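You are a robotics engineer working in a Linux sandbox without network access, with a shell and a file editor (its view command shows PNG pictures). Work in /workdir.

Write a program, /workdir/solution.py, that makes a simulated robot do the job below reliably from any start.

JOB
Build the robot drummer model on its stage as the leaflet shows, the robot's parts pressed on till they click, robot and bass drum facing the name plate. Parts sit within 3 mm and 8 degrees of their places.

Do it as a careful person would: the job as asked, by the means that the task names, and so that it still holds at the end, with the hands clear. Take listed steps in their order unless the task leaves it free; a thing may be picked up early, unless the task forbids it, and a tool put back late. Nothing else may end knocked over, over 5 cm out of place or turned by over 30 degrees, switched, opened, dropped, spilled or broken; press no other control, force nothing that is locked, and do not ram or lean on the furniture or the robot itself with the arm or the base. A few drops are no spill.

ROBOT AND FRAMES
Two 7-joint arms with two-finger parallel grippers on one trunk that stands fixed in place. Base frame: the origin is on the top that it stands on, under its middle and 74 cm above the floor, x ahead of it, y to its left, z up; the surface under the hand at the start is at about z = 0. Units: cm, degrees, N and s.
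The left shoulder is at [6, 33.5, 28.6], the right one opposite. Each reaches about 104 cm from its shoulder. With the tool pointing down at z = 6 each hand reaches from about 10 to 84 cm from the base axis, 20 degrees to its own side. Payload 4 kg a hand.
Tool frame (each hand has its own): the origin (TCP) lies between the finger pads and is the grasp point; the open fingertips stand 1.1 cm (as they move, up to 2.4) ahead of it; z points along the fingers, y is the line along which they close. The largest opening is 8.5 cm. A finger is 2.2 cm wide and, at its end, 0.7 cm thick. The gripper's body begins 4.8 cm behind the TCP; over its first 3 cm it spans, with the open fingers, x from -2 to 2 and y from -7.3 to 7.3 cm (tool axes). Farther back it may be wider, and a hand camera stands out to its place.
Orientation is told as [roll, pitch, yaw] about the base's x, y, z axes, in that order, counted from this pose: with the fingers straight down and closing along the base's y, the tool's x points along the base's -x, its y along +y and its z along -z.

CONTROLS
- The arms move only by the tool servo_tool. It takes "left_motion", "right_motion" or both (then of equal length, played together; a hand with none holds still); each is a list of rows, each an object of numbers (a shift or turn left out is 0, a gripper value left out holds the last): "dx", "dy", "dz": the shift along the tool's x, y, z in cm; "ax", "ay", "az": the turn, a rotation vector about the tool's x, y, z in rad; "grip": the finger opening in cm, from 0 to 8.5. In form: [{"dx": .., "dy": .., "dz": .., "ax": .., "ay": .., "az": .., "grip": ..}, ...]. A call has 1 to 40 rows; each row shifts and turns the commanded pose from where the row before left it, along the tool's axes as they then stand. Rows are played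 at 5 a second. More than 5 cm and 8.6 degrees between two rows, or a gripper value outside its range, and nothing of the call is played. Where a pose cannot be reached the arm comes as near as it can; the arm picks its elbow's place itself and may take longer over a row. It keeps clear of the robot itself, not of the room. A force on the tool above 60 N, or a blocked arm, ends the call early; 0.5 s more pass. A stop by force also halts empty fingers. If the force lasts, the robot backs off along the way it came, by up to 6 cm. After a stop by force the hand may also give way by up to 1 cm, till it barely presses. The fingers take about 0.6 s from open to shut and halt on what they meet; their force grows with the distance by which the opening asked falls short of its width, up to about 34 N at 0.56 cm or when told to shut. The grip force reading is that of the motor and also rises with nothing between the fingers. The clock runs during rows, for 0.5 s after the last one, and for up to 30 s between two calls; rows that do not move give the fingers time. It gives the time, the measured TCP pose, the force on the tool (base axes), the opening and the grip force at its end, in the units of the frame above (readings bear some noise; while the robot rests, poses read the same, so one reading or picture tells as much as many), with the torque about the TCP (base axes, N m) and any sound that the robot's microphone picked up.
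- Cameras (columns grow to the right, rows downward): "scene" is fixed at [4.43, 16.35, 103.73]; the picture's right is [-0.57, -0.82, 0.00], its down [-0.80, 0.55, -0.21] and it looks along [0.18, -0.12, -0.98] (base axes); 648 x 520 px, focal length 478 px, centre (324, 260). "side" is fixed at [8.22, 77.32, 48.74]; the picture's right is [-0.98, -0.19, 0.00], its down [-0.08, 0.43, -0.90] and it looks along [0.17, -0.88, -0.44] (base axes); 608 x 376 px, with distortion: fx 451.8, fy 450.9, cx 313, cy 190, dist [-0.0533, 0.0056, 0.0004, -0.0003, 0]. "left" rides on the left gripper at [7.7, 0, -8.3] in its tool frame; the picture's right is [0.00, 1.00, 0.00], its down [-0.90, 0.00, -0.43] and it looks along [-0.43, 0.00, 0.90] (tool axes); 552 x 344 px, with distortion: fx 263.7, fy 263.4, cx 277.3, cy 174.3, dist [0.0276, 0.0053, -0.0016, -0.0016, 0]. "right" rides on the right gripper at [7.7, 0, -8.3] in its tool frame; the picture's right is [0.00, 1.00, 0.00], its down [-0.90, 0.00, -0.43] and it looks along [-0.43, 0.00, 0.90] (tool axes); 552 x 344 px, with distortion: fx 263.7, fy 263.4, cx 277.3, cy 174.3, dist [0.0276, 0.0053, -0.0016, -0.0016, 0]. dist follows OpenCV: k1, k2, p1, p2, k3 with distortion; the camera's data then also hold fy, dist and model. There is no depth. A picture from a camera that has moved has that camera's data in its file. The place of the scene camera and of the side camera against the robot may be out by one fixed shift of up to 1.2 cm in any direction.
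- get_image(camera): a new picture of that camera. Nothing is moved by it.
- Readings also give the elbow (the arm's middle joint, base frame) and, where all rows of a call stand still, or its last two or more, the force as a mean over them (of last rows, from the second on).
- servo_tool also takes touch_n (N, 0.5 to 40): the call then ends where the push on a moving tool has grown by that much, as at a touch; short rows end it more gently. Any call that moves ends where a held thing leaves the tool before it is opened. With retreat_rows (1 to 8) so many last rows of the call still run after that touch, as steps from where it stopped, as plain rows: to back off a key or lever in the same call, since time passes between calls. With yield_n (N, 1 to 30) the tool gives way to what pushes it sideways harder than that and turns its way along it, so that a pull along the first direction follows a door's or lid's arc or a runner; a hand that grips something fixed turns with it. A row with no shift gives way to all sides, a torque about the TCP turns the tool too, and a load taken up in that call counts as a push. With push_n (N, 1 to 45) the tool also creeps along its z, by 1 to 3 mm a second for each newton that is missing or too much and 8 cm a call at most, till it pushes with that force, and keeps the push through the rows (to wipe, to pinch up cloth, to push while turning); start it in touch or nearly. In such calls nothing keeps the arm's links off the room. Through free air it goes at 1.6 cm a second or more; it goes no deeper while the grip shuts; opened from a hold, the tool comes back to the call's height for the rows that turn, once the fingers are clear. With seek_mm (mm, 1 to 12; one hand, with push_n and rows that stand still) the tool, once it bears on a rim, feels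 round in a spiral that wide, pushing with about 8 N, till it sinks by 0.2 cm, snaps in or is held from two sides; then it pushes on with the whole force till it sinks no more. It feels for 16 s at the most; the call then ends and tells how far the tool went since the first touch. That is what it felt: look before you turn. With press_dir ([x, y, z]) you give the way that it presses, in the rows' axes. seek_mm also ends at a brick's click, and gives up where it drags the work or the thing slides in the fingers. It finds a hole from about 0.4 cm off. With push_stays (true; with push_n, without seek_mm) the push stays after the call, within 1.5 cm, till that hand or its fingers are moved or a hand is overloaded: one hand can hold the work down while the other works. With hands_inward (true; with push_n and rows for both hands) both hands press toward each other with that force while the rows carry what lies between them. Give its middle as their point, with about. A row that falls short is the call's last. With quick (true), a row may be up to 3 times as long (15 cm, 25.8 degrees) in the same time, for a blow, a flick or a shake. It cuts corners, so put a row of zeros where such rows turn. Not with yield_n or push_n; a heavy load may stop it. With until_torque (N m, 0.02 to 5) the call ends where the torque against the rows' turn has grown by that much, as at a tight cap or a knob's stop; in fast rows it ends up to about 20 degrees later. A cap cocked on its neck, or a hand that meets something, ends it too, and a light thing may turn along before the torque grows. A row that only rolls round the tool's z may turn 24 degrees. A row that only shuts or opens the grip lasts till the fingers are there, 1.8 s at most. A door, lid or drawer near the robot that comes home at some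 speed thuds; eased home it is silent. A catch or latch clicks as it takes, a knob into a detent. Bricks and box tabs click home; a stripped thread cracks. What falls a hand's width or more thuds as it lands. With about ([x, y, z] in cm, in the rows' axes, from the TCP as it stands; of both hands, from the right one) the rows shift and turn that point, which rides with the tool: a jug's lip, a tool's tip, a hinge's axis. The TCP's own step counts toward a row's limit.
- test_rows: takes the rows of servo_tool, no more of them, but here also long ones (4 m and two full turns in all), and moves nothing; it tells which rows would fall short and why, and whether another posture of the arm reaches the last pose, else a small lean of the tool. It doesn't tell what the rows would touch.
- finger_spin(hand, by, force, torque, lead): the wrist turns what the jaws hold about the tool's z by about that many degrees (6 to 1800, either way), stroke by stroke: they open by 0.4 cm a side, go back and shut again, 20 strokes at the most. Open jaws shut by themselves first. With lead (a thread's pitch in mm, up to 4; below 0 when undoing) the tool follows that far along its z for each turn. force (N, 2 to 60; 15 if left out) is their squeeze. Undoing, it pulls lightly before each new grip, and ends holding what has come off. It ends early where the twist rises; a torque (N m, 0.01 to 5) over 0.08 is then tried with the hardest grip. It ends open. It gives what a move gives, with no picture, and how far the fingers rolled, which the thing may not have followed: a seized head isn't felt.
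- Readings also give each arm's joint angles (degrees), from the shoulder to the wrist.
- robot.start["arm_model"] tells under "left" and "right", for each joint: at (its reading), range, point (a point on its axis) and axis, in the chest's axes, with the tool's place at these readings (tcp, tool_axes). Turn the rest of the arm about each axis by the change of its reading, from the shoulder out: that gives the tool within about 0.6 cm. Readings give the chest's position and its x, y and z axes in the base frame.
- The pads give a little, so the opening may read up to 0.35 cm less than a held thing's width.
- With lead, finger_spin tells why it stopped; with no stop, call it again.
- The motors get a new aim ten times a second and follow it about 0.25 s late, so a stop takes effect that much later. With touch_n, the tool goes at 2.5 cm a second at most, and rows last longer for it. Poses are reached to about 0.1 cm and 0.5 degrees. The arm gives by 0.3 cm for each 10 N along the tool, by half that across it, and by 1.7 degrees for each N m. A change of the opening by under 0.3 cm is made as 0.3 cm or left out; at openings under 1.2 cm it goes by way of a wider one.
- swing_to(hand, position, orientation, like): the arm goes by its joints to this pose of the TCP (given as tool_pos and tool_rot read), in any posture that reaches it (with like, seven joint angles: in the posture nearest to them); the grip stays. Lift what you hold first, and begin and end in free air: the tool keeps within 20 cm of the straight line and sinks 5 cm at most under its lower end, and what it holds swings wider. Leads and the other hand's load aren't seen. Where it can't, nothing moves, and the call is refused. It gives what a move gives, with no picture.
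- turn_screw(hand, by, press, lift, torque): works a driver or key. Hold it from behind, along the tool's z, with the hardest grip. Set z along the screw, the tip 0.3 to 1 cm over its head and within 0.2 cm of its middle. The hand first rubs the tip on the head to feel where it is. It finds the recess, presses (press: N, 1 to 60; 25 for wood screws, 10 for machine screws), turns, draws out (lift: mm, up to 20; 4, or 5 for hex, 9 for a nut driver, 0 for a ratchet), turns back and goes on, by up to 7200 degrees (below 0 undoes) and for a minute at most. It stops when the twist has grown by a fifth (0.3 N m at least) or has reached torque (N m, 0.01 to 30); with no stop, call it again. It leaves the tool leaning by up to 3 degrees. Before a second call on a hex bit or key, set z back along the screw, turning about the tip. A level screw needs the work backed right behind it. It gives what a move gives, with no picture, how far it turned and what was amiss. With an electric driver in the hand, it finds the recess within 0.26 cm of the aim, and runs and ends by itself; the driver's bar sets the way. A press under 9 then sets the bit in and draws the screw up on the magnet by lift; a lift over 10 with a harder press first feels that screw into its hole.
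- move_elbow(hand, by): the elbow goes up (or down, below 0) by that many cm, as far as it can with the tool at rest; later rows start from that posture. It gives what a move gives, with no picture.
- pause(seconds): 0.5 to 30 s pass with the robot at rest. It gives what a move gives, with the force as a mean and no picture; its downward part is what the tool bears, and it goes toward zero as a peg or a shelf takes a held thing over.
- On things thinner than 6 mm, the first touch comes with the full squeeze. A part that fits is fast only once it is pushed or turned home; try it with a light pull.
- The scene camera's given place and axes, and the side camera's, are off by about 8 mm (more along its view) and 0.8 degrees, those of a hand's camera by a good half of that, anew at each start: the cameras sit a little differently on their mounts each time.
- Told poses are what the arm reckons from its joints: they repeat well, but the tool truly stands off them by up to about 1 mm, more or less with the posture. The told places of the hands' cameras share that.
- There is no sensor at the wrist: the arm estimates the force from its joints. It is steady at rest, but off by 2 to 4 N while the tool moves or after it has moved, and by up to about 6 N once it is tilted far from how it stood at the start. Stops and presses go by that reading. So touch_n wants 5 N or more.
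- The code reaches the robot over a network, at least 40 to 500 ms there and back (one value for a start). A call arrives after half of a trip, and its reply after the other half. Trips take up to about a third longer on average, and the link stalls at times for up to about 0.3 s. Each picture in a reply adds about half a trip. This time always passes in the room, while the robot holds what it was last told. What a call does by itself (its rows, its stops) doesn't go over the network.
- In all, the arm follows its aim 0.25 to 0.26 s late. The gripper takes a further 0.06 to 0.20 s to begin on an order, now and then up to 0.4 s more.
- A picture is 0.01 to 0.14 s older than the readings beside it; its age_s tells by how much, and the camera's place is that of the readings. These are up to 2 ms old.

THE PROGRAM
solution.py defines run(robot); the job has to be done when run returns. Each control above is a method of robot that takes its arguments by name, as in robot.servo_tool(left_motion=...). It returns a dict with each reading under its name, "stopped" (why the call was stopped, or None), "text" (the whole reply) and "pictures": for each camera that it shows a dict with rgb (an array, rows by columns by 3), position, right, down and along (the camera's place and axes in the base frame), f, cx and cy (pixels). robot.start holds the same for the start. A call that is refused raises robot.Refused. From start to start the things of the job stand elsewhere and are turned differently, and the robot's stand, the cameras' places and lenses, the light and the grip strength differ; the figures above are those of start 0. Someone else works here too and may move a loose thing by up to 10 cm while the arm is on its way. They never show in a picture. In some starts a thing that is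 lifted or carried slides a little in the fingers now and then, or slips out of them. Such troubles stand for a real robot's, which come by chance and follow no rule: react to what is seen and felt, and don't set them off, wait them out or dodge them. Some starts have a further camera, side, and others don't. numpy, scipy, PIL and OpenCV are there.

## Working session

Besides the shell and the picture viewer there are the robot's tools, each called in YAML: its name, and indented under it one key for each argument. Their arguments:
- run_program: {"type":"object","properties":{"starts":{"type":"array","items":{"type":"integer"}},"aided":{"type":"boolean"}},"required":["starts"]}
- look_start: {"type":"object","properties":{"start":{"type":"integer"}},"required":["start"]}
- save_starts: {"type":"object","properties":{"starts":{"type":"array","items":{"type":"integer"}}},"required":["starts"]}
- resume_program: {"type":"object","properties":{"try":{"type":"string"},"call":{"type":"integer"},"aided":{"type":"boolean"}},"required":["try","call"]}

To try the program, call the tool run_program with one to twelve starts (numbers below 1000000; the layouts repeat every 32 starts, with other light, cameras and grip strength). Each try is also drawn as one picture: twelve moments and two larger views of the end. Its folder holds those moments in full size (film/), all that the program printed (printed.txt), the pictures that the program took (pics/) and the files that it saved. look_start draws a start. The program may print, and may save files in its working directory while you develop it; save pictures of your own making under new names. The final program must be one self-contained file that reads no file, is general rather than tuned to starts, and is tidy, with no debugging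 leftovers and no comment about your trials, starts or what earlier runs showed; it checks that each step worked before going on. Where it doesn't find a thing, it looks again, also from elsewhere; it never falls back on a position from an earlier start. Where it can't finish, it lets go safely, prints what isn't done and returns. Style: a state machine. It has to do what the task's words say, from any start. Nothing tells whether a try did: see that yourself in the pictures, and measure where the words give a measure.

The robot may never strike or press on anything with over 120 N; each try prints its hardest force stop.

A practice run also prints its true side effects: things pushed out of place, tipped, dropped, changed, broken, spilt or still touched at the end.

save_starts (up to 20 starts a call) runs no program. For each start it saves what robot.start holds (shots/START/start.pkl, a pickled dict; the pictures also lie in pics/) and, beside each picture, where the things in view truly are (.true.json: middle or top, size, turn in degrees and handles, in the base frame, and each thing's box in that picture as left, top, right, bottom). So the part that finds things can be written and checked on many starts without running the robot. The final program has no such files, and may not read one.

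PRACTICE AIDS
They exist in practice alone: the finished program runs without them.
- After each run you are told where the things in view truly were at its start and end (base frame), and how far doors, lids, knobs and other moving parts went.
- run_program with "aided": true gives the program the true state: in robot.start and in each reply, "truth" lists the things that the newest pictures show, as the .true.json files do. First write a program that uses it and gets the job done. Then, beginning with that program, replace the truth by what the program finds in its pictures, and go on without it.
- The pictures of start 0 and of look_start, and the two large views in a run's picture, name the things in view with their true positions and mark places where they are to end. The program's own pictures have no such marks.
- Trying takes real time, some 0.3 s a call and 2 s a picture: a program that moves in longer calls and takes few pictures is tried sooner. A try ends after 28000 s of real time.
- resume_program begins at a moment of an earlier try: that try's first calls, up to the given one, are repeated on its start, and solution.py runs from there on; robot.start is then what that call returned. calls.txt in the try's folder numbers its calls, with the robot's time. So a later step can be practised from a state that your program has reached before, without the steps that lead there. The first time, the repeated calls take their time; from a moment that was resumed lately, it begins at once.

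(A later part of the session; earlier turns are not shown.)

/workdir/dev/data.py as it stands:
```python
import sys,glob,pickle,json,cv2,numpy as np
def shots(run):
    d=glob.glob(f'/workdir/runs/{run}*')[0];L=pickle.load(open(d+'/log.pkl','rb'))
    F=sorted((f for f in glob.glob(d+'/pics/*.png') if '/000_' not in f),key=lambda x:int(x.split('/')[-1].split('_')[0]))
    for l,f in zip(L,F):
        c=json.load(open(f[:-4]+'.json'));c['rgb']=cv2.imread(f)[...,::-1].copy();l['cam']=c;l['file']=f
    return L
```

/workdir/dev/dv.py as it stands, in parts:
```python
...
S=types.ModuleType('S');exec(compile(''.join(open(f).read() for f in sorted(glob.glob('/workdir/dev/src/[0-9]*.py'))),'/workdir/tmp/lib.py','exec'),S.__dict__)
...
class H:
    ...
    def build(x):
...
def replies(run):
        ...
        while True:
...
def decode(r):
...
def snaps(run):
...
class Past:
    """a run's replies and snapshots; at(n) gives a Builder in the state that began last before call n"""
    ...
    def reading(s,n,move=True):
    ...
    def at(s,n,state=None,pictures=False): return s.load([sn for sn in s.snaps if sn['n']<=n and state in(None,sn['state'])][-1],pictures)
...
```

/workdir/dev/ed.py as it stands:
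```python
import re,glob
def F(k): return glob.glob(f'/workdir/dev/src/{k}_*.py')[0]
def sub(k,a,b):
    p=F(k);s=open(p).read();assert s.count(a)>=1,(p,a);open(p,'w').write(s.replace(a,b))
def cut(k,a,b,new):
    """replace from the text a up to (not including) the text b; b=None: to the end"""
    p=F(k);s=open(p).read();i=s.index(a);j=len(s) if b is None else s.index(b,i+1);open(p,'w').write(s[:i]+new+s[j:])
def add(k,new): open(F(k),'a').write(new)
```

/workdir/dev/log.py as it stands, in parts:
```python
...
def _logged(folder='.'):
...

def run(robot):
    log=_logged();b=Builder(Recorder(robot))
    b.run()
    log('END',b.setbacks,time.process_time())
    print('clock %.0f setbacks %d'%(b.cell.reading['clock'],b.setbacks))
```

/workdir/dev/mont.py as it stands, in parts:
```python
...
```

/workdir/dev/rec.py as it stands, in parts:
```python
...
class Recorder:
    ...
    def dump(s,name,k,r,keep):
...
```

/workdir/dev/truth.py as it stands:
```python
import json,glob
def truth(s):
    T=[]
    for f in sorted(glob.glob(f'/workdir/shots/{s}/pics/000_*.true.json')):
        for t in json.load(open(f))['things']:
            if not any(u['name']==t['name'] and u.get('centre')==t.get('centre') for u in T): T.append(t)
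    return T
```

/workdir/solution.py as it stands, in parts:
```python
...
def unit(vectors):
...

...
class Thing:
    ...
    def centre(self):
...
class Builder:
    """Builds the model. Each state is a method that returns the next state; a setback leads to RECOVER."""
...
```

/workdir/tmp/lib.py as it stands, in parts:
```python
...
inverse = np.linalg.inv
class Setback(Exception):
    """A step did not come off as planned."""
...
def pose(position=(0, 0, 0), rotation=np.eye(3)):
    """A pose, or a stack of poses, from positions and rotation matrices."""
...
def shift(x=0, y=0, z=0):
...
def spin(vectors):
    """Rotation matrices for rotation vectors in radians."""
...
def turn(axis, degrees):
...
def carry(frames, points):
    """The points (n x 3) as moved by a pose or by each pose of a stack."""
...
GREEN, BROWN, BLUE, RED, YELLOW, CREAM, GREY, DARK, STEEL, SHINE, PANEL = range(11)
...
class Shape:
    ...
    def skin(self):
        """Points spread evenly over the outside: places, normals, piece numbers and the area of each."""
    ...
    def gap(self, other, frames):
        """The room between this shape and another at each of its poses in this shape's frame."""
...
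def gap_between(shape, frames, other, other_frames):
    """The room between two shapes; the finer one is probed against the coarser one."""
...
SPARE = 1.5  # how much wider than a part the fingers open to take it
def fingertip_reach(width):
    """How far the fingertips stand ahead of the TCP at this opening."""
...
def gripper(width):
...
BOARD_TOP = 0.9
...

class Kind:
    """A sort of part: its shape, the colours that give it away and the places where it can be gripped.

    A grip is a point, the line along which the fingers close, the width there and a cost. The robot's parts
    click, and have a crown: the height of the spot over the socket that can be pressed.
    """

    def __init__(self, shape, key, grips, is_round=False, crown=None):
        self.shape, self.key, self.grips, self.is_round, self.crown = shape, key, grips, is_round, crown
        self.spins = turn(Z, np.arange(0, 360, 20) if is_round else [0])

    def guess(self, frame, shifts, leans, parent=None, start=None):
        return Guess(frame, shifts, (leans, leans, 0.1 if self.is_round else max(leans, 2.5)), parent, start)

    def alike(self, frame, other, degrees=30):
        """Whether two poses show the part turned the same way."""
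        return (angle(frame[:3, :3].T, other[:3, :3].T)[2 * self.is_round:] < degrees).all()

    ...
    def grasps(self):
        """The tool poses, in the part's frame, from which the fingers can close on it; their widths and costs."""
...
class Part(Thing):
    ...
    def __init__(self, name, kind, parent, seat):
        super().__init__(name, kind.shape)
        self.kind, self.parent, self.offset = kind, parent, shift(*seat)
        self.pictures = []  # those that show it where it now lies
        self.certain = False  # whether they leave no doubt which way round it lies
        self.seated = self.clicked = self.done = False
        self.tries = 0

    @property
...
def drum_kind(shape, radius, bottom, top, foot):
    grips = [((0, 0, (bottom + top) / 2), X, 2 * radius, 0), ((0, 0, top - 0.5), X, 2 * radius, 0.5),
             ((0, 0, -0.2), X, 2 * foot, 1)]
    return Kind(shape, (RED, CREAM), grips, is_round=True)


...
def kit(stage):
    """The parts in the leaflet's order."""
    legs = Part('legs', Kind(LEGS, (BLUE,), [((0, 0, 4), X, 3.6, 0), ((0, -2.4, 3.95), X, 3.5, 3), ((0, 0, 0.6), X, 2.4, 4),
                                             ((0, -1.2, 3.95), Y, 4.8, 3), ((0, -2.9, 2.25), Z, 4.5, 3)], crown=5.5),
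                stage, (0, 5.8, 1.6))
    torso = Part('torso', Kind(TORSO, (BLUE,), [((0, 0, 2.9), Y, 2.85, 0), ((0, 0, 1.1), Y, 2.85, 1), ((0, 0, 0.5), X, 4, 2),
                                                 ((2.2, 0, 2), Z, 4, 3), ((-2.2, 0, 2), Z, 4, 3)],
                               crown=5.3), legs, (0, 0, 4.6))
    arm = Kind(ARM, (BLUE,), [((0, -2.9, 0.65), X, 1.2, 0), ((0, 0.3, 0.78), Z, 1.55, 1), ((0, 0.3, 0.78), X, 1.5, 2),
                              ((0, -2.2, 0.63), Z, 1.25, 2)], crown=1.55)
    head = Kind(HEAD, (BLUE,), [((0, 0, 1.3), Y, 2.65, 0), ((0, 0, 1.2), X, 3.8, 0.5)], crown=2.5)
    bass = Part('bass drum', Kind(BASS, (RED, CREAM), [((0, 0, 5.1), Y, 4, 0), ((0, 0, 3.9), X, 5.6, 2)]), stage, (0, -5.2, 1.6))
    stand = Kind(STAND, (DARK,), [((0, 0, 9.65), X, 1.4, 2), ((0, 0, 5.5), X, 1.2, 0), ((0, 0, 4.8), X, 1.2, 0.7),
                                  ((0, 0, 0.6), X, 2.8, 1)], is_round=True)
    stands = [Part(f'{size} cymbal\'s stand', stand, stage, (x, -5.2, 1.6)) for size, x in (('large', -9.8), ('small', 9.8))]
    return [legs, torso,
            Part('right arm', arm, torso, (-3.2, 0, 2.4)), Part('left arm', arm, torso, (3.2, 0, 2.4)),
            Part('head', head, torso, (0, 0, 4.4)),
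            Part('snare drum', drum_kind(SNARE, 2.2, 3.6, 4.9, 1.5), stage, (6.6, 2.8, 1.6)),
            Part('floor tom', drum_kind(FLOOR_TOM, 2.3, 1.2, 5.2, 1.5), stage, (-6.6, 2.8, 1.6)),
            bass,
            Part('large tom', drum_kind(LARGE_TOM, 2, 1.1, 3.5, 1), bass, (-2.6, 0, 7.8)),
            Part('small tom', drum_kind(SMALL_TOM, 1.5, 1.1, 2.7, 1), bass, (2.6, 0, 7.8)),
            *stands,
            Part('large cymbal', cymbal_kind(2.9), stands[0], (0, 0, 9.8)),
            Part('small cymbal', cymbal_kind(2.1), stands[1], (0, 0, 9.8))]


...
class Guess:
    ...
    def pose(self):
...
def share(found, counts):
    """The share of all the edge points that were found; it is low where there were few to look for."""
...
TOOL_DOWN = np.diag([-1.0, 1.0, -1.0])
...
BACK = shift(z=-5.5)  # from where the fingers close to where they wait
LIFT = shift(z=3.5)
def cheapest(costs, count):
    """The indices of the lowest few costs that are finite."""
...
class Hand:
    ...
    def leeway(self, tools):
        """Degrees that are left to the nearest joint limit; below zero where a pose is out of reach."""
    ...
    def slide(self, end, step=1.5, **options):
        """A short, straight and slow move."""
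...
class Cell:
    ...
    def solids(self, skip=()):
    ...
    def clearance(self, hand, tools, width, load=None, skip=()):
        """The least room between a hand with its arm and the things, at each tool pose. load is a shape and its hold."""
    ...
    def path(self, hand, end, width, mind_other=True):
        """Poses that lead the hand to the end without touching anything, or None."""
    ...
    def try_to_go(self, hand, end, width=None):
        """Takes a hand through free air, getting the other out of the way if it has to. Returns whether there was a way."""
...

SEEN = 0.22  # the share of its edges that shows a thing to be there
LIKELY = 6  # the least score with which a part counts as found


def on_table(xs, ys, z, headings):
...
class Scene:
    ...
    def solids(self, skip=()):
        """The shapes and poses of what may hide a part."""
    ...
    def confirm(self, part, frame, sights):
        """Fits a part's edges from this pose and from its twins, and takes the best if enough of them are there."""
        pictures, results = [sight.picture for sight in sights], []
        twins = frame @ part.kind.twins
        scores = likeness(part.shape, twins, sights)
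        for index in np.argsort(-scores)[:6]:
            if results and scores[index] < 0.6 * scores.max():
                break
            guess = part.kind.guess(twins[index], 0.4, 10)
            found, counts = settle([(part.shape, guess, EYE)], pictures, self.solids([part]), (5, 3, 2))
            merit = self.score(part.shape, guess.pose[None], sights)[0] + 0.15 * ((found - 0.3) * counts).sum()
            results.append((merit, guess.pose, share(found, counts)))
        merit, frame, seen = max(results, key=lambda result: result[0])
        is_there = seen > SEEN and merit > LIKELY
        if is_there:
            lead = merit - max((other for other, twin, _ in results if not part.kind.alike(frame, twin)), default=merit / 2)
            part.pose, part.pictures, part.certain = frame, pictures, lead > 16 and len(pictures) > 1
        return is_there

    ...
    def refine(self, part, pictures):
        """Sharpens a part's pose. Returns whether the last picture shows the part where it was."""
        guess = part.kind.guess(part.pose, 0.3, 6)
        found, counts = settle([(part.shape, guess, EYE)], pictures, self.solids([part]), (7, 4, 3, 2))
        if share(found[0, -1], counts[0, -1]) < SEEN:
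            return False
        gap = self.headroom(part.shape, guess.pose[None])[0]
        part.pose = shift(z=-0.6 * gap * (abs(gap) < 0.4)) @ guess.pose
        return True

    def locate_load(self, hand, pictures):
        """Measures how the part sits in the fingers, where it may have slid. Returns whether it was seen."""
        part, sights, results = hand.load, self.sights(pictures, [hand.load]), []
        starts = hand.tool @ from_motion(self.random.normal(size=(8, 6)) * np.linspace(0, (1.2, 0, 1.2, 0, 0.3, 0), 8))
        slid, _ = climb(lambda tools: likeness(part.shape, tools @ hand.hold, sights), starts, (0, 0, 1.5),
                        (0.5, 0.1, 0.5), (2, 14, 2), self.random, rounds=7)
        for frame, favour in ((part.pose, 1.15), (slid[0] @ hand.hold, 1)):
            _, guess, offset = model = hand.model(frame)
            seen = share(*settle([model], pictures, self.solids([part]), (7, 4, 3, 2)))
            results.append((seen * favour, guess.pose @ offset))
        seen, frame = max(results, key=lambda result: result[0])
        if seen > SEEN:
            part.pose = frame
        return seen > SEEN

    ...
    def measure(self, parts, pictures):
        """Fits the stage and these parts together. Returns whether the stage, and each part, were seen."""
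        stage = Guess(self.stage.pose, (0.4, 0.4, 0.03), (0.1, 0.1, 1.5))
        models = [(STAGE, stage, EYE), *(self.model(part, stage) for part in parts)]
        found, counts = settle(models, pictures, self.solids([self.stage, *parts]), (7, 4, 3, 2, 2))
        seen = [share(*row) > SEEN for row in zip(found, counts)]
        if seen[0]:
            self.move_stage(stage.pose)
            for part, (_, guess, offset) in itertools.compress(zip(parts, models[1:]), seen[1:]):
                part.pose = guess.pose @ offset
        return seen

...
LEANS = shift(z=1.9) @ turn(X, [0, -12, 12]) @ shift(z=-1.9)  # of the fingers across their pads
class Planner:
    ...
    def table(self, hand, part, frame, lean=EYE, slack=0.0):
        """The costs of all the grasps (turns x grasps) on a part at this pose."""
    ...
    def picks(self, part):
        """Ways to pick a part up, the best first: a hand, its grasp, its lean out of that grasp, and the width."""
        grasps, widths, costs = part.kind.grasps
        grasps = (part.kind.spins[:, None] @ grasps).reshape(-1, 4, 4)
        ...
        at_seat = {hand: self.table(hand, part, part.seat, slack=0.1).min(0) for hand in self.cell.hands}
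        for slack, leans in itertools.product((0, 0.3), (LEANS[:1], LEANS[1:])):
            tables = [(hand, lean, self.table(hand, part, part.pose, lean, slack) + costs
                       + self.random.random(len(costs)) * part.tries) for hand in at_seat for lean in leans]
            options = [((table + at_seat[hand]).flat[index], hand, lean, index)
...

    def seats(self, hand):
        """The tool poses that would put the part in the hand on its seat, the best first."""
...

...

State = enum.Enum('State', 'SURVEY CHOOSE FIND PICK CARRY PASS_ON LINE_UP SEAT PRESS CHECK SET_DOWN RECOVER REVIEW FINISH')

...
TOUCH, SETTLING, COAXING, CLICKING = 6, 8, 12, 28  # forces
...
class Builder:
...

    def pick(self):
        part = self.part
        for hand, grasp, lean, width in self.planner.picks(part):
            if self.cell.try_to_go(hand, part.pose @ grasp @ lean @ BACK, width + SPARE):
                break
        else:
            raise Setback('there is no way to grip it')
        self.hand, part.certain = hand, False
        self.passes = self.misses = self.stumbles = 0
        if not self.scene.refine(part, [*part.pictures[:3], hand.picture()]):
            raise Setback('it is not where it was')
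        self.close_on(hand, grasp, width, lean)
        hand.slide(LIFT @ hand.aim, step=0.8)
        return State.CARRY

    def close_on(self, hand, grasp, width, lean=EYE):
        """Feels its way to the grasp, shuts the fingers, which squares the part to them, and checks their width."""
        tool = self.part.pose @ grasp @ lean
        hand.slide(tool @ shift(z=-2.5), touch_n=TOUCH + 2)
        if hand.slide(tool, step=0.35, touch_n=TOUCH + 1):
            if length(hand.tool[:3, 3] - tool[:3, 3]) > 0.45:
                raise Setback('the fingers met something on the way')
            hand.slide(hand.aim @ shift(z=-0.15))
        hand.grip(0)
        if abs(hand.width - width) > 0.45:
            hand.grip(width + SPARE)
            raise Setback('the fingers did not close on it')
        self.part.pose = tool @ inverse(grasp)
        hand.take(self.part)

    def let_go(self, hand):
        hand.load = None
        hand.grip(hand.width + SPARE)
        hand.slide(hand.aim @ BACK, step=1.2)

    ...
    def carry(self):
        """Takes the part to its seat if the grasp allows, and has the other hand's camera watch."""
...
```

```bash
cd /workdir && cat > tmp/e1.py <<'E'
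from ed import *
sub(22,'''    click, and have a crown: the height of the spot over the socket that can be pressed.
    """

    def __init__(self, shape, key, grips, is_round=False, crown=None):
        self.shape, self.key, self.grips, self.is_round, self.crown = shape, key, grips, is_round, crown
''','''    click, and have a crown: the height of the spot over the socket that can be pressed. Chrome blurs edges,
    so a smaller share of them counts as seen on parts that have much of it.
    """

    def __init__(self, shape, key, grips, is_round=False, crown=None, seen=SEEN):
        self.shape, self.key, self.grips, self.is_round, self.crown, self.seen = shape, key, grips, is_round, crown, seen
''')
sub(22,'class Kind:','SEEN = 0.22  # the share of its edges that shows a thing to be there\n\n\nclass Kind:')
sub(50,"SEEN = 0.22  # the share of its edges that shows a thing to be there\n","")
sub(22,'return Kind(shape, (RED, CREAM), grips, is_round=True)','return Kind(shape, (RED, CREAM), grips, is_round=True, seen=0.2)')
sub(22,'((0, 0, 0.6), X, 2.8, 1)], is_round=True)','((0, 0, 0.6), X, 2.8, 1)], is_round=True, seen=0.16)')
sub(22,'        self.tries = 0\n','        self.tries = self.fumbles = 0\n')
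sub(50,'is_there = seen > SEEN and','is_there = seen > part.kind.seen and')
sub(50,'counts[0, -1]) < SEEN:','counts[0, -1]) < part.kind.seen:')
sub(50,'''        if seen > SEEN:
            part.pose = frame
        return seen > SEEN''','''        if seen > part.kind.seen:
            part.pose = frame
        return seen > part.kind.seen''')
sub(50,'seen = [share(*row) > SEEN for row in zip(found, counts)]','seen = [share(*row) > least for *row, least in zip(found, counts, [SEEN, *(part.kind.seen for part in parts)])]')
sub(60,'''        for slack, leans in itertools.product((0, 0.3), (LEANS[:1], LEANS[1:])):
            tables = [(hand, lean, self.table(hand, part, part.pose, lean, slack) + costs
''','''        for leans in (LEANS[:1], LEANS[1:]):
            tables = [(hand, lean, self.table(hand, part, part.pose, lean) + costs
''')
sub(60,'''    def seats(self, hand):''','''    def shoves(self, part):
        """Ways to push a part with the shut fingertips to where it is easier to grip, the best first: hand, pose, stroke."""
        options, count, fingers = [], 2000, gripper(0)
        for way in turn(Z, np.arange(0, 360, 45))[:, :3, 0]:
            moved, stroke = pose(2.3 * way) @ part.pose, pose(3 * way)
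            if min(gap_between(part.shape, moved[None], *solid)[0] for solid in self.cell.solids([part])) < -0.3:
                continue
            onward = min((self.table(hand, part, moved) + part.kind.grasps[2]).min() for hand in self.cell.hands)
            tips = self.random.choice(carry(part.pose, part.shape.skin[0]), count) + self.random.normal(-1.5 * way, 0.4, (count, 3))
            sways = spin(self.random.normal(size=(count, 3)) * (0.4, 0.4, 0)) @ spin(self.random.uniform(-3.2, 3.2, (count, 1)) * Z)
            tools = pose(tips, sways @ TOOL_DOWN) @ shift(z=-fingertip_reach(0))
            for step, least, most in ((0 * Z, 0.3, 0.9), (1.5 * Z, 0.3, 9), (3.5 * Z, 0.5, 9), (1.4 * way, -9, -0.25)):
                gaps = fingers.gap(part.shape, inverse(pose(step) @ tools) @ part.pose)
                tools = tools[(gaps > least) & (gaps < most)]
            for hand in self.cell.hands if len(tools) else ():
                costs = self.costs(hand, tools, 0.0, part) + self.costs(hand, stroke @ tools, 0.0, part)
                costs += min(onward, 20) + 4 * carry(tools, fingers.tips)[..., 2].min(1)
                options += [(costs[index], hand, tools[index], stroke) for index in cheapest(costs, 2)]
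        return [option[1:] for option in sorted(options, key=lambda option: option[0])[:6]]

    def seats(self, hand):''')
sub(70,"'SURVEY CHOOSE FIND PICK CARRY PASS_ON LINE_UP SEAT PRESS CHECK SET_DOWN RECOVER REVIEW FINISH')","'SURVEY CHOOSE FIND PICK SHOVE CARRY PASS_ON LINE_UP SEAT PRESS CHECK SET_DOWN RECOVER REVIEW FINISH')")
sub(70,'''    def pick(self):
        part = self.part
        for hand, grasp, lean, width in self.planner.picks(part):
            if self.cell.try_to_go(hand, part.pose @ grasp @ lean @ BACK, width + SPARE):
                break
        else:
            raise Setback('there is no way to grip it')
''','''    def pick(self):
        """Picks the part up. Where that cannot be done, or fails again and again, the part is shoved first."""
        part = self.part
        part.fumbles += 1
        for hand, grasp, lean, width in self.planner.picks(part) if part.fumbles % 4 else ():
            if self.cell.try_to_go(hand, part.pose @ grasp @ lean @ BACK, width + SPARE):
                break
        else:
            return State.SHOVE
''')
sub(70,'''        hand.slide(LIFT @ hand.aim, step=0.8)
        return State.CARRY
''','''        hand.slide(LIFT @ hand.aim, step=0.8)
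        part.fumbles = 0
        return State.CARRY

    def shove(self):
        """Pushes the part a little way along with the shut fingertips, clear of what it lies against."""
        part = self.part
        part.certain = False
        for hand, tool, stroke in self.planner.shoves(part):
            if self.cell.try_to_go(hand, LIFT @ tool, 0):
                break
        else:
            raise Setback('there is no way to grip it')
        self.hand = hand
        if hand.slide(tool, step=0.35, touch_n=TOUCH + 1):
            hand.slide(shift(z=0.15) @ hand.aim)
        hand.slide(stroke @ hand.aim, step=0.3, touch_n=TOUCH + 2)
        hand.slide(LIFT @ hand.aim, step=1)
        part.pose = pose(0.6 * stroke[:3, 3]) @ part.pose
        part.tries += 1
        return State.CHOOSE
''')
E
dev/py tmp/e1.py && cat > tmp/g9.py <<'E'
from dv import *
P=Past('024_start9');b=P.at(195,'PICK');c=b.cell;part=b.part;pl=b.planner
t=time.time();print('picks',len(list(pl.picks(part))),time.time()-t)
t=time.time()
for hand,tool,stroke in pl.shoves(part):
    print(hand.name,tool[:3,3],tool[:3,2],stroke[:3,3],'tip z %.2f'%S.carry(tool,S.gripper(0).tips)[:,2].min(),c.clearance(hand,np.array([tool,stroke@tool]),0,skip=[part]),c.path(hand,S.LIFT@tool,0,False) is not None)
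print(time.time()-t)
for p in b.scene.parts[4:]:
    t=time.time();L=pl.shoves(p);print(p.name,len(L),L and (L[0][0].name,L[0][1][:3,3]-p.centre,L[0][2][:3,3]),'%.1f'%(time.time()-t))
E
dev/py tmp/g9.py
```

```text
picks 0 0.5963993072509766
left [ 20.29 -41.61   3.54] [ 0.01 -0.46 -0.89] [3. 0. 0.] tip z 0.76 [0.71 0.73] True
0.6163060665130615
head 6 ('right', array([ 3.33, -2.33,  2.06]), array([-2.12,  2.12,  0.  ])) 1.7
snare drum 6 ('left', array([5.32, 0.84, 2.87]), array([-3.,  0.,  0.])) 3.4
floor tom 6 ('left', array([ 4.41, -1.41,  1.36]), array([-2.12,  2.12,  0.  ])) 2.6
bass drum 6 ('left', array([ 4.43, -2.98,  0.14]), array([-3.,  0.,  0.])) 2.0
large tom 6 ('right', array([ 0.49, -4.23,  1.49]), array([0., 3., 0.])) 1.9
small tom 6 ('right', array([ 3.59, -0.44,  1.35]), array([-3.,  0.,  0.])) 2.4
large cymbal's stand 6 ('left', array([ 2.35, -2.59, -2.36]), array([-2.12,  2.12,  0.  ])) 7.2
small cymbal's stand 6 ('right', array([ 3.41, -0.14, -2.12]), array([-3.,  0.,  0.])) 5.6
large cymbal 6 ('left', array([2.12, 1.28, 2.23]), array([-2.12, -2.12,  0.  ])) 2.2
small cymbal 6 ('right', array([ 2.98, -0.32,  2.19]), array([-3.,  0.,  0.])) 2.1
```

```bash
cd /workdir && cat > tmp/e1.py <<'E'
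from ed import *
cut(60,"            tips = self.random.choice(carry(part.pose","            for step, least, most",'''            tips = self.random.choice(skin, count) + self.random.normal(-1.5 * way, 0.4, (count, 3))
            sways = spin(self.random.normal(size=(count, 3)) * (0.4, 0.4, 0)) @ turn(Z, self.random.uniform(0, 360, count))[:, :3, :3]
            tools = pose(tips, sways @ TOOL_DOWN) @ shift(z=-fingertip_reach(0))
            heights = np.maximum(self.random.choice([0, BOARD_TOP + 0.15], count), skin[:, 2].min() + 0.25)
            tools[:, 2, 3] += heights - carry(tools, fingers.tips)[..., 2].min(1)
''')
sub(60,"options, count, fingers = [], 2000, gripper(0)","options, count, fingers, skin = [], 2000, gripper(0), carry(part.pose, part.shape.skin[0])")
sub(60,'''                costs = self.costs(hand, tools, 0.0, part) + self.costs(hand, stroke @ tools, 0.0, part)
                costs += min(onward, 20) + 4 * carry(tools, fingers.tips)[..., 2].min(1)
''','''                costs = self.costs(hand, tools, 0.0, part) + self.costs(hand, stroke @ tools, 0.0, part) + min(onward, 20)
''')
E
cat dev/ed.py; dev/py tmp/e1.py; sed -n '/def shoves/,/def seats/p' dev/src/60_plans.py; dev/py tmp/g9.py
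```

```text
import re,glob
def F(k): return glob.glob(f'/workdir/dev/src/{k}_*.py')[0]
def sub(k,a,b):
    p=F(k);s=open(p).read();assert s.count(a)>=1,(p,a);open(p,'w').write(s.replace(a,b))
def cut(k,a,b,new):
    """replace from the text a up to (not including) the text b; b=None: to the end"""
    p=F(k);s=open(p).read();i=s.index(a);j=len(s) if b is None else s.index(b,i+1);open(p,'w').write(s[:i]+new+s[j:])
def add(k,new): open(F(k),'a').write(new)
    def shoves(self, part):
        """Ways to push a part with the shut fingertips to where it is easier to grip, the best first: hand, pose, stroke."""
        options, count, fingers, skin = [], 2000, gripper(0), carry(part.pose, part.shape.skin[0])
        for way in turn(Z, np.arange(0, 360, 45))[:, :3, 0]:
            moved, stroke = pose(2.3 * way) @ part.pose, pose(3 * way)
            if min(gap_between(part.shape, moved[None], *solid)[0] for solid in self.cell.solids([part])) < -0.3:
                continue
            onward = min((self.table(hand, part, moved) + part.kind.grasps[2]).min() for hand in self.cell.hands)
            tips = self.random.choice(skin, count) + self.random.normal(-1.5 * way, 0.4, (count, 3))
            sways = spin(self.random.normal(size=(count, 3)) * (0.4, 0.4, 0)) @ turn(Z, self.random.uniform(0, 360, count))[:, :3, :3]
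            tools = pose(tips, sways @ TOOL_DOWN) @ shift(z=-fingertip_reach(0))
            heights = np.maximum(self.random.choice([0, BOARD_TOP + 0.15], count), skin[:, 2].min() + 0.25)
            tools[:, 2, 3] += heights - carry(tools, fingers.tips)[..., 2].min(1)
            for step, least, most in ((0 * Z, 0.3, 0.9), (1.5 * Z, 0.3, 9), (3.5 * Z, 0.5, 9), (1.4 * way, -9, -0.25)):
                gaps = fingers.gap(part.shape, inverse(pose(step) @ tools) @ part.pose)
                tools = tools[(gaps > least) & (gaps < most)]
            for hand in self.cell.hands if len(tools) else ():
                costs = self.costs(hand, tools, 0.0, part) + self.costs(hand, stroke @ tools, 0.0, part) + min(onward, 20)
                options += [(costs[index], hand, tools[index], stroke) for index in cheapest(costs, 2)]
        return [option[1:] for option in sorted(options, key=lambda option: option[0])[:6]]

    def seats(self, hand):
picks 0 0.5865976810455322
0.595827579498291
head 6 ('right', array([4.18, 0.23, 1.87]), array([-3.,  0.,  0.])) 1.6
snare drum 4 ('left', array([4.75, 1.94, 2.37]), array([-3.,  0.,  0.])) 3.1
floor tom 6 ('left', array([ 1.61, -4.57,  0.33]), array([0., 3., 0.])) 2.3
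bass drum 6 ('left', array([ 3.46, -4.27, -1.46]), array([-2.12,  2.12,  0.  ])) 1.6
large tom 6 ('left', array([ 4.69, -2.38,  1.23]), array([-2.12,  2.12,  0.  ])) 1.7
small tom 6 ('right', array([ 3.77, -0.08,  2.34]), array([-3.,  0.,  0.])) 2.3
large cymbal's stand 6 ('left', array([-3.25, -0.1 , -2.5 ]), array([3., 0., 0.])) 6.6
small cymbal's stand 6 ('right', array([-2.26,  3.16, -2.43]), array([ 2.12, -2.12,  0.  ])) 5.2
large cymbal 6 ('left', array([ 1.89, -2.86,  2.17]), array([-2.12,  2.12,  0.  ])) 2.1
small cymbal 6 ('right', array([2.82, 0.28, 2.11]), array([-3.,  0.,  0.])) 2.4
```

```bash
cd /workdir && cat > tmp/g9b.py <<'E'
from dv import *
from S import * if False else None
E
cat > tmp/g9b.py <<'E'
from dv import *
globals().update({k:v for k,v in vars(S).items() if not k.startswith('__')})
P=Past('024_start9');b=P.at(195,'PICK');c=b.cell;part=b.part;self=b.planner
options, count, fingers, skin = [], 2000, gripper(0), carry(part.pose, part.shape.skin[0])
for way in turn(Z, np.arange(0, 360, 45))[:, :3, 0]:
    moved, stroke = pose(2.3 * way) @ part.pose, pose(3 * way)
    g=[(round(float(gap_between(part.shape, moved[None], t.shape,t.pose)[0]),2),t.name) for t in c.things if t.pose is not None and t is not part]
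    onward = [(self.table(hand, part, moved) + part.kind.grasps[2]).min() for hand in self.cell.hands]
    tips = self.random.choice(skin, count) + self.random.normal(-1.5 * way, 0.4, (count, 3))
    sways = spin(self.random.normal(size=(count, 3)) * (0.4, 0.4, 0)) @ turn(Z, self.random.uniform(0, 360, count))[:, :3, :3]
    tools = pose(tips, sways @ TOOL_DOWN) @ shift(z=-fingertip_reach(0))
    heights = np.maximum(self.random.choice([0, BOARD_TOP + 0.15], count), skin[:, 2].min() + 0.25)
    tools[:, 2, 3] += heights - carry(tools, fingers.tips)[..., 2].min(1)
    n=[]
    for step, least, most in ((0 * Z, 0.3, 0.9), (1.5 * Z, 0.3, 9), (3.5 * Z, 0.5, 9), (1.4 * way, -9, -0.25)):
        gaps = fingers.gap(part.shape, inverse(pose(step) @ tools) @ part.pose)
        tools = tools[(gaps > least) & (gaps < most)];n.append(len(tools))
    print(way,min(g),np.array(onward),n,[[int((h.leeway(tools)>4).sum()),*[int(np.isfinite(self.costs(h,t,0.,part)).sum()) for t in (tools,stroke@tools)]] for h in c.hands] if len(tools) else '')
E
dev/py tmp/g9b.py
```

```text
[1. 0. 0.] (-0.04, 'board') [inf inf] [304, 304, 304, 46] [[8, 0, 0], [4, 1, 1]]
[0.71 0.71 0.  ] (-0.45, 'board') [inf inf] [378, 378, 378, 45] [[3, 2, 1], [12, 0, 0]]
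[0. 1. 0.] (-0.45, 'board') [inf inf] [512, 512, 512, 76] [[8, 4, 1], [29, 0, 0]]
[-0.71  0.71  0.  ] (-0.45, 'board') [inf inf] [463, 463, 463, 34] [[1, 0, 1], [9, 1, 1]]
[-1.  0.  0.] (-0.04, 'board') [inf inf] [318, 318, 318, 10] [[1, 0, 0], [6, 1, 0]]
[-0.71 -0.71  0.  ] (-0.04, 'board') [inf inf] [422, 422, 422, 25] [[9, 0, 2], [8, 0, 0]]
[-0. -1.  0.] (-0.04, 'board') [ inf 10.8] [562, 562, 562, 78] [[30, 0, 0], [20, 0, 1]]
[ 0.71 -0.71  0.  ] (-0.04, 'board') [ inf 8.71] [387, 387, 387, 37] [[9, 0, 0], [5, 0, 2]]
```

```bash
cd /workdir && cat >> tmp/g9b.py <<'E'
    if way[1]<-.5 and way[0]>-.1:
      for h in c.hands:
        T=tools[h.leeway(tools)>4]
        for t in T[:9]:
            V=((t, 0), (t, SPARE), (t @ shift(z=-2.5), SPARE), (t @ BACK, SPARE), (LIFT @ t, 0),(stroke@t,0),(stroke@t@BACK,SPARE))
            R=[(round(float(c.clearance(h,f[None],w,skip=[o for o in c.things if o is not th])[0]),2),th.name,i) for th in c.things if th.pose is not None and th is not part for i,(f,w) in enumerate(V)]
            print('    ',h.name,t[:3,3],t[:3,2],[int(h.leeway(f[None])[0]) for f,w in V],sorted(R)[:2])
E
dev/py tmp/g9b.py | tail -36 | cut -c1-170
```

```text
[-1.  0.  0.] (-0.04, 'board') [inf inf] [318, 318, 318, 10] [[1, 0, 0], [6, 1, 0]]
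[-0.71 -0.71  0.  ] (-0.04, 'board') [inf inf] [422, 422, 422, 25] [[9, 0, 2], [8, 0, 0]]
[-0. -1.  0.] (-0.04, 'board') [ inf 10.8] [562, 562, 562, 78] [[30, 0, 0], [20, 0, 1]]
     left [ 24.79 -38.41   2.95] [-0.39 -0.27 -0.88] [9, 9, 10, 10, 8, -10, -8] [(-inf, 'bass drum', 5), (-inf, 'bass drum', 6)]
     left [ 24.25 -38.26   2.92] [ 0.21 -0.32 -0.93] [21, 21, 22, 24, 25, 27, 28] [(-0.44, 'board', 0), (-0.44, 'board', 1)]
     left [ 25.53 -37.56   2.44] [-0.25 -0.81 -0.54] [16, 16, 15, 14, 20, 22, 19] [(-0.74, "small cymbal's stand", 0), (-0.74, "small cymbal's stand", 1)]
     left [ 22.22 -38.17   2.59] [ 0.56 -0.58 -0.59] [15, 15, 14, 13, 20, 21, 20] [(-3.62, 'trunk', 6), (-2.19, 'trunk', 5)]
     left [ 23.92 -38.94   2.84] [ 0.16 -0.1  -0.98] [10, 10, 10, 10, 8, -12, -10] [(-inf, 'bass drum', 5), (-inf, 'bass drum', 6)]
     left [ 22.15 -37.81   2.77] [-0.17 -0.48 -0.86] [9, 9, 9, 9, 13, 16, 15] [(-0.48, 'head', 0), (-0.48, 'head', 1)]
     left [ 23.   -38.23   2.95] [-0.52 -0.34 -0.79] [14, 14, 15, 15, 14, 0, 1] [(-0.41, 'head', 1), (-0.39, 'board', 0)]
     left [ 21.66 -38.81   2.92] [ 0.4  -0.03 -0.92] [6, 6, 6, 5, 4, -25, -25] [(-inf, 'bass drum', 5), (-inf, 'bass drum', 6)]
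     left [ 22.79 -38.28   2.86] [ 0.1  -0.3  -0.95] [25, 25, 26, 28, 29, 25, 30] [(-0.54, 'head', 1), (-0.44, 'board', 0)]
     right [ 24.79 -38.41   2.95] [-0.39 -0.27 -0.88] [8, 8, 10, 13, 8, 7, 12] [(-2.45, 'rack', 2), (-2.32, 'rack', 5)]
     right [ 25.27 -39.38   2.92] [-0.45  0.41 -0.79] [8, 8, 9, 10, 9, 7, 8] [(-0.44, 'rack', 4), (-0.38, 'board', 0)]
     right [ 25.54 -38.15   2.62] [-0.48 -0.42 -0.77] [16, 16, 18, 22, 16, 15, 20] [(-1.52, 'rack', 6), (-1.47, 'rack', 4)]
     right [ 24.01 -39.11   2.95] [-0.28  0.23 -0.93] [6, 6, 8, 11, 7, 8, 14] [(-0.75, 'rack', 0), (-0.75, 'rack', 1)]
     right [ 23.12 -38.9    2.6 ] [-0.72  0.29 -0.62] [30, 30, 33, 35, 29, 32, 33] [(-0.45, 'head', 1), (-0.42, 'board', 0)]
     right [ 25.6  -38.68   2.93] [-0.52 -0.04 -0.85] [17, 17, 19, 23, 17, 18, 24] [(-2.61, 'rack', 3), (-2.58, 'rack', 4)]
     right [ 25.59 -39.48   2.91] [-0.47  0.34 -0.82] [21, 21, 24, 27, 21, 23, 30] [(-1.66, 'furniture', 5), (-1.14, 'furniture', 0)]
     right [ 23.   -38.23   2.95] [-0.52 -0.34 -0.79] [12, 12, 15, 18, 12, 11, 17] [(-2.4, 'rack', 6), (-2.32, 'rack', 4)]
     right [ 26.29 -38.5    2.9 ] [-0.48 -0.2  -0.85] [15, 15, 18, 21, 16, 15, 21] [(-2.66, 'rack', 4), (-2.64, 'rack', 6)]
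[ 0.71 -0.71  0.  ] (-0.04, 'board') [ inf 8.71] [387, 387, 387, 37] [[9, 0, 0], [5, 0, 2]]
     left [ 23.38 -38.69   2.65] [ 0.57 -0.21 -0.8 ] [29, 29, 28, 27, 29, 22, 26] [(-7.79, 'trunk', 5), (-4.57, 'trunk', 3)]
     left [ 18.94 -40.82   2.81] [ 0.67 -0.11 -0.74] [6, 6, 7, 7, 7, -7, -4] [(-inf, 'bass drum', 5), (-inf, 'bass drum', 6)]
     left [ 22.07 -38.64   2.84] [-0.45 -0.46 -0.76] [32, 32, 33, 35, 32, 21, 25] [(-0.62, 'head', 1), (-0.36, 'board', 0)]
     left [ 21.48 -38.65   2.93] [-0.31 -0.41 -0.86] [32, 32, 33, 35, 34, 24, 28] [(-0.65, 'head', 1), (-0.46, 'head', 0)]
     left [ 20.23 -38.49   2.83] [-0.06 -0.39 -0.92] [19, 19, 20, 21, 22, 24, 26] [(-1.05, 'head', 1), (-0.96, 'head', 0)]
     left [ 20.95 -38.27   2.9 ] [ 0.52 -0.42 -0.74] [7, 7, 7, 7, 12, 14, 13] [(-4.8, 'trunk', 5), (-4.38, 'trunk', 3)]
     left [ 20.62 -38.67   2.81] [ 0.13 -0.31 -0.94] [23, 23, 25, 26, 27, 28, 30] [(-2.14, 'trunk', 2), (-2.08, 'trunk', 3)]
     left [ 21.65 -38.84   2.91] [ 0.24 -0.13 -0.96] [19, 19, 19, 20, 17, 7, 9] [(-2.58, 'trunk', 2), (-1.96, 'trunk', 0)]
     left [ 20.26 -38.85   2.74] [ 0.67 -0.27 -0.69] [24, 24, 22, 20, 24, 26, 22] [(-4.93, 'trunk', 2), (-4.57, 'trunk', 3)]
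     right [ 20.78 -40.94   3.65] [ 0.34  0.67 -0.66] [5, 5, 7, 3, 4, 8, 0] [(-0.09, 'board', 1), (-0.08, 'head', 1)]
     right [ 19.28 -41.74   2.44] [ 0.21  0.82 -0.53] [17, 17, 20, 24, 16, 22, 29] [(-2.98, 'furniture', 5), (-2.87, 'furniture', 1)]
     right [ 21.9  -38.91   2.85] [-0.49 -0.2  -0.85] [8, 8, 11, 14, 9, 12, 18] [(-2.66, 'rack', 2), (-2.57, 'rack', 6)]
     right [ 23.16 -38.     2.43] [-0.   -0.87 -0.5 ] [5, 5, 8, 11, 3, 5, 10] [(-0.42, 'head', 0), (-0.41, 'board', 1)]
     right [ 20.01 -42.02   2.89] [-0.16  0.68 -0.72] [16, 16, 19, 23, 16, 22, 29] [(-2.91, 'furniture', 0), (-2.91, 'furniture', 1)]
```

```bash
cd /workdir && cat > tmp/e1.py <<'E'
from ed import *
cut(60,"    def shoves(self, part):","    def seats(self, hand):",'''    def shoves(self, part):
        """Ways to push a part to where it is easier to grip, the best first: a hand, its pose and its stroke."""
        options = []
        for way, hand in itertools.product(turn(Z, np.arange(0, 360, 45))[:, :3, 0], self.cell.hands):
            moved, stroke = pose(2.3 * way) @ part.pose, pose(3 * way)
            if min(gap_between(part.shape, moved[None], *solid)[0] for solid in self.cell.solids([part])) > -0.3:
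                tools = self.pokes(hand, part, way)
                costs = self.costs(hand, tools, 0.0, part) + self.costs(hand, stroke @ tools, 0.0, part)
                onward = min((self.table(taker, part, moved) + part.kind.grasps[2]).min() for taker in self.cell.hands)
                options += [(costs[index] + min(onward, 30), hand, tools[index], stroke) for index in cheapest(costs, 2)]
        return [option[1:] for option in sorted(options, key=lambda option: option[0])[:6]]

    def pokes(self, hand, part, way):
        """Tool poses that put the shut fingertips low down behind a part, about to meet it if they go this way."""
        count, fingers, skin = 40000, gripper(0), carry(part.pose, part.shape.skin[0])
        tips = self.random.choice(skin, count) + self.random.normal(-1.5 * way, 0.4, (count, 3))
        sways = pose(tips, spin(self.random.normal(size=(count, 3)) * (0.4, 0.4, 0)) @ TOOL_DOWN)
        tools = sways @ turn(Z, self.random.uniform(0, 360, count)) @ shift(z=-fingertip_reach(0))
        heights = np.maximum(self.random.choice([0, BOARD_TOP + 0.15], count), skin[:, 2].min() + 0.25)
        tools[:, 2, 3] += heights - carry(tools, fingers.tips)[..., 2].min(1)
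        tools = tools[hand.leeway(tools) > 6][:8000]
        for step, least, most in ((0 * Z, 0.3, 0.9), (1.4 * way, -9, -0.25), (1.5 * Z, 0.3, 9), (3.5 * Z, 0.5, 9)):
            gaps = fingers.gap(part.shape, inverse(pose(step) @ tools) @ part.pose)
            tools = tools[(gaps > least) & (gaps < most)]
        return tools[:400]

''')
E
dev/py tmp/e1.py; /usr/bin/time -v dev/py tmp/g9.py 2>&1 | egrep -v "^\s" ; 
```

```text
bash: line 247: /usr/bin/time: No such file or directory
```

```bash
cd /workdir && sed -i 's/parts\[4:\]/parts[4::3]/' tmp/g9.py && dev/py tmp/g9.py
```

```text
picks 0 0.5831913948059082
right [ 20.16 -41.75   3.69] [-0.28  0.38 -0.88] [3. 0. 0.] tip z 1.05 [0.52 0.52] True
right [ 20.09 -42.5    3.8 ] [-0.13  0.55 -0.82] [3. 0. 0.] tip z 1.05 [0.37 0.37] True
right [ 28.45 -42.03   2.88] [-0.25  0.38 -0.89] [-3.  0.  0.] tip z 0.21 [0.11 0.11] True
right [ 27.84 -40.98   2.87] [-0.04  0.37 -0.93] [-2.12 -2.12  0.  ] tip z 0.21 [0.12 0.21] True
left [ 19.65 -41.31   3.73] [ 0.06 -0.3  -0.95] [3. 0. 0.] tip z 1.05 [0.72 0.68] True
left [ 19.84 -41.48   3.67] [-0.03 -0.32 -0.95] [3. 0. 0.] tip z 1.05 [0.87 0.87] True
3.0782365798950195
head 6 ('right', array([4.07, 1.65, 1.69]), array([-2.12, -2.12,  0.  ])) 6.2
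bass drum 6 ('left', array([ 0.28, -5.02, -1.41]), array([0., 3., 0.])) 6.3
large cymbal's stand 6 ('left', array([ 3.27, -0.66, -2.46]), array([-3.,  0.,  0.])) 16.2
small cymbal 6 ('right', array([2.69, 0.89, 2.1 ]), array([-3.,  0.,  0.])) 8.2
```

```bash
cd /workdir && ls dev; cat dev/build.sh; cat dev/rec.py; head -5 runs/024_start9/calls.txt; sed -n 194,198p runs/024_start9/calls.txt | cut -c1-150
```

```text
base0.py
bias.py
build.sh
cal0.py
cam.py
crop.py
data.py
devlib.py
dv.py
ed.py
fake.py
fake_run.py
kin0.py
lint.py
log.py
mont.py
ortho.py
pm.py
pv.py
py
rec.py
sm.py
src
truth.py
#!/bin/bash
# usage: build.sh [extra files]
cd /workdir; cat dev/src/[0-9]*.py "$@" > solution.py


# ---- dev only: records the robot's replies for offline replay
import pickle, time
class Recorder:
    def __init__(s, robot):
        s.robot=robot; s.start=robot.start; s.Refused=robot.Refused; s.f=open('replies.pkl','wb'); s.dump('start',{},robot.start,True); s.n=0
    def dump(s,name,k,r,keep):
        if isinstance(r,dict):
            r=dict(r);r['pictures']={c:{**p,'rgb':cv2.imencode('.png',np.uint8(p['rgb']))[1]} for c,p in (r.get('pictures') or {}).items() if keep}
        pickle.dump((name,k,r),s.f);s.f.flush()
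    def __getattr__(s,name):
        def call(**k):
            s.n+=1
            try: r=getattr(s.robot,name)(**k)
            except s.Refused as e: s.dump(name,k,str(e),False);raise
            s.dump(name,k,r,name=='get_image');return r
        return call
1 1.8 s servo_tool
2 2.9 s servo_tool
3 5.0 s swing_to
4 6.7 s swing_to
5 9.1 s servo_tool
194 443.6 s get_image
195 443.7 s get_image
196 447.0 s servo_tool
197 451.2 s servo_tool
198 452.6 s servo_tool
```

```bash
cd /workdir && cat > tmp/e1.py <<'E'
from ed import *
cut(60,"    def shoves(self, part):","    def pokes(",'''    def shoves(self, part):
        """Ways to push a part to where it is easier to grip, the best first: a hand, its pose and its stroke."""
        options = []
        for way, hand in itertools.product(turn(Z, np.arange(0, 360, 45))[:, :3, 0], self.cell.hands):
            moved, stroke = pose(2.3 * way) @ part.pose, pose(3 * way)
            if min(gap_between(part.shape, moved[None], *solid)[0] for solid in self.cell.solids([part])) > -0.3:
                tools = self.pokes(hand, part, way)
                onward = min(30, *((self.table(taker, part, moved) + part.kind.grasps[2]).min() for taker in self.cell.hands))
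                costs = self.costs(hand, tools, 0.0, part) + self.costs(hand, stroke @ tools, 0.0, part) + onward
                costs -= 2 * way @ unit(part.centre - (6, np.sign(part.centre[1]) * 33, 0))  # away from the arms' feet
                options += [(costs[index], hand, tools[index], stroke) for index in cheapest(costs, 2)]
        return [option[1:] for option in sorted(options, key=lambda option: option[0])[:6]]

''')
sub(60,"(1.4 * way, -9, -0.25)","(1.4 * way, -9, -0.18)")
sub(60,"[0, BOARD_TOP + 0.15]","[0, BOARD_TOP + 0.12]")
E
dev/py tmp/e1.py; sed -i 's/parts\[4::3\]/parts[:0]/' tmp/g9.py;  dev/py tmp/g9.py
cat > dev/mkresume.py <<'E'
"""mkresume.py RUN n : builds solution.py so that it goes on from the snapshot at call n of that run"""
from dv import *
import base64,zlib,os
run,n=sys.argv[1],int(sys.argv[2]);sn=[s for s in snaps(run) if s['n']==n][0];st=decode(replies(run)[0][2])
st['pictures']={c:{k:v for k,v in p.items() if k!='rgb'} for c,p in st['pictures'].items()}
blob=base64.b64encode(zlib.compress(pickle.dumps((sn,st)))).decode()
open('/workdir/tmp/resume.py','w').write(f'''

def run(robot):
    import base64,zlib
    sn,st=pickle.loads(zlib.decompress(base64.b64decode("{blob}")))
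    log=_logged();now=robot.start;rec=Recorder(robot)
    rec.start={{**st,'pictures':{{c:{{**p,'rgb':np.zeros((4,4,3),np.uint8)}} for c,p in st['pictures'].items()}}}}
    rec.f=open('replies.pkl','wb');rec.dump('start',{{}},rec.start,True)
    b=Builder(rec);sc=b.scene;vars(b).update(sn['builder']);b.part=None if sn['part'] is None else sc.parts[sn['part']]
    b.hand=next((h for h in b.cell.hands if h.name==sn['hand']),None);b.cell.reading=now
    for t,d in zip(b.cell.things,sn['things']): vars(t).update({{k:v for k,v in d.items() if k in('pose','seated','clicked','done','certain','tries')}})
    for h,d in zip(b.cell.hands,sn['hands']): vars(h).update(d);h.load=None if d['load'] is None else sc.parts[d['load']]
    for p in sc.parts: p.certain=False
    def first(): del b.survey;return State[sn['state']]
    b.survey=first
    b.run()
    log('END',b.setbacks,time.process_time())
    print('clock %.0f setbacks %d'%(b.cell.reading['clock'],b.setbacks))
''')
os.system('/workdir/dev/build.sh dev/rec.py dev/log.py tmp/resume.py');print('state',sn['state'])
E
dev/py dev/mkresume.py 024_start9 195
```

```text
picks 0 0.5639469623565674
right [ 21.09 -41.48   3.7 ] [-0.32  0.41 -0.86] [ 2.12 -2.12  0.  ] tip z 1.02 [0.45 0.39] True
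right [ 23.15 -40.     3.74] [-0.17  0.46 -0.87] [-0. -3.  0.] tip z 1.02 [0.12 0.41] True
right [ 23.75 -39.17   3.33] [-0.84 -0.24 -0.48] [-0. -3.  0.] tip z 1.02 [0.12 1.02] True
left [ 20.1  -39.96   3.73] [-0.09 -0.38 -0.92] [ 2.12 -2.12  0.  ] tip z 1.02 [0.12 1.02] True
left [ 20.82 -39.55   3.75] [-0.13 -0.38 -0.92] [ 2.12 -2.12  0.  ] tip z 1.02 [0.12 1.02] True
left [ 23.16 -38.99   3.67] [-0.04 -0.52 -0.85] [-0. -3.  0.] tip z 1.02 [0.12 1.02] True
3.5731701850891113
state CHOOSE
```

resume_program:
  try: "024_start9"
  call: 195

```text
start 9: the program ran to its end; ended at 1594 s after 602 calls; force stops 0; side effects: none; picture: runs/025_start9/film.png
truly, at the start (base frame, cm): model stage middle [33.9, -1.5, 2.2], turned -91.0 degrees; model bass drum middle [39.7, 18.4, 5.3], turned -91.0 degrees; small model tom middle [4.7, 11.9, 1.4], turned 165.0 degrees; large model tom middle [17.5, 35.4, 2.7], turned 21.0 degrees; model floor tom middle [40.4, 30.9, 3.5], turned -91.0 degrees; model snare drum middle [17.4, 24.4, 3.4], turned -15.0 degrees; model cymbal stand middle [30.1, 15.6, 6.3], turned -91.0 degrees; large model cymbal middle [18.6, 14.5, 1.7], turned -132.0 degrees; model cymbal stand middle [36.1, -17.6, 6.3], turned -105.0 degrees; small model cymbal middle [17.7, -2.2, 1.7], turned -58.0 degrees; seated robot legs middle [39.5, -34.6, 3.7], turned -91.0 degrees; robot torso middle [40.1, -26.1, 3.6], turned -91.0 degrees; robot arm middle [24.7, -42.0, 0.6], turned 3.0 degrees; robot arm middle [18.8, -26.2, 1.5], turned 162.0 degrees; robot head middle [20.2, -36.5, 2.2], turned 56.0 degrees; drummer leaflet middle [58.2, -2.5, 13.3], turned -90.0 degrees
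truly, at the end (base frame, cm): model stage middle [33.9, -1.5, 2.2], turned -91.0 degrees; model bass drum middle [28.7, -1.4, 6.9], turned -87.0 degrees; small model tom middle [28.9, -4.0, 11.7], turned 105.0 degrees; large model tom middle [28.6, 1.2, 12.1], turned 23.0 degrees; model floor tom middle [36.8, 5.0, 5.1], turned 87.0 degrees; model snare drum middle [36.6, -8.1, 5.0], turned 5.0 degrees; model cymbal stand middle [28.9, 8.4, 7.9], turned -131.0 degrees; large model cymbal middle [28.9, 8.3, 13.1], turned -92.0 degrees; model cymbal stand middle [28.6, -11.2, 7.9], turned -85.0 degrees; small model cymbal middle [28.6, -11.2, 13.1], turned -79.0 degrees; seated robot legs middle [38.3, -1.6, 5.3], turned -91.0 degrees; robot torso middle [39.7, -1.6, 9.8], turned -91.0 degrees; robot arm middle [37.0, -4.7, 11.0], turned -91.0 degrees; robot arm middle [37.2, 1.7, 11.0], turned -91.0 degrees; robot head middle [39.7, -1.6, 12.8], turned -92.0 degrees; teal band t-shirt middle [32.8, 56.9, 3.6], its own corners (two of the hem, then the upper outer ends) [[32.3, 64.8, 0.5], [33.1, 57.6, 0.5], [22.9, 52.0, 0.5], [40.4, 62.4, 0.5]], the middle of its top edge [30.4, 48.5, 0.9], 21% lying open
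truly, parts that move: seventh cooler louvre turns from 0 (shut) to 35 (open) degrees: 0 at the start, 0 to 0 on the way, 0 at the end; cooler swing button slides from 0 (shut) to 1 (open) mm: -0 at the start, -0 to -0 on the way, -0 at the end; cooler speed button slides from 0 (shut) to 1 (open) mm: -0 at the start, -0 to -0 on the way, -0 at the end; cooler cool button slides from 0 (shut) to 1 (open) mm: -0 at the start, -0 to -0 on the way, -0 at the end
PICK, small tom: it is not where it was
SEAT, small tom: it does not go onto its peg
FIND, large cymbal's stand: the left arm fell short of its path
The drummer is built.
clock 1594 setbacks 3
```

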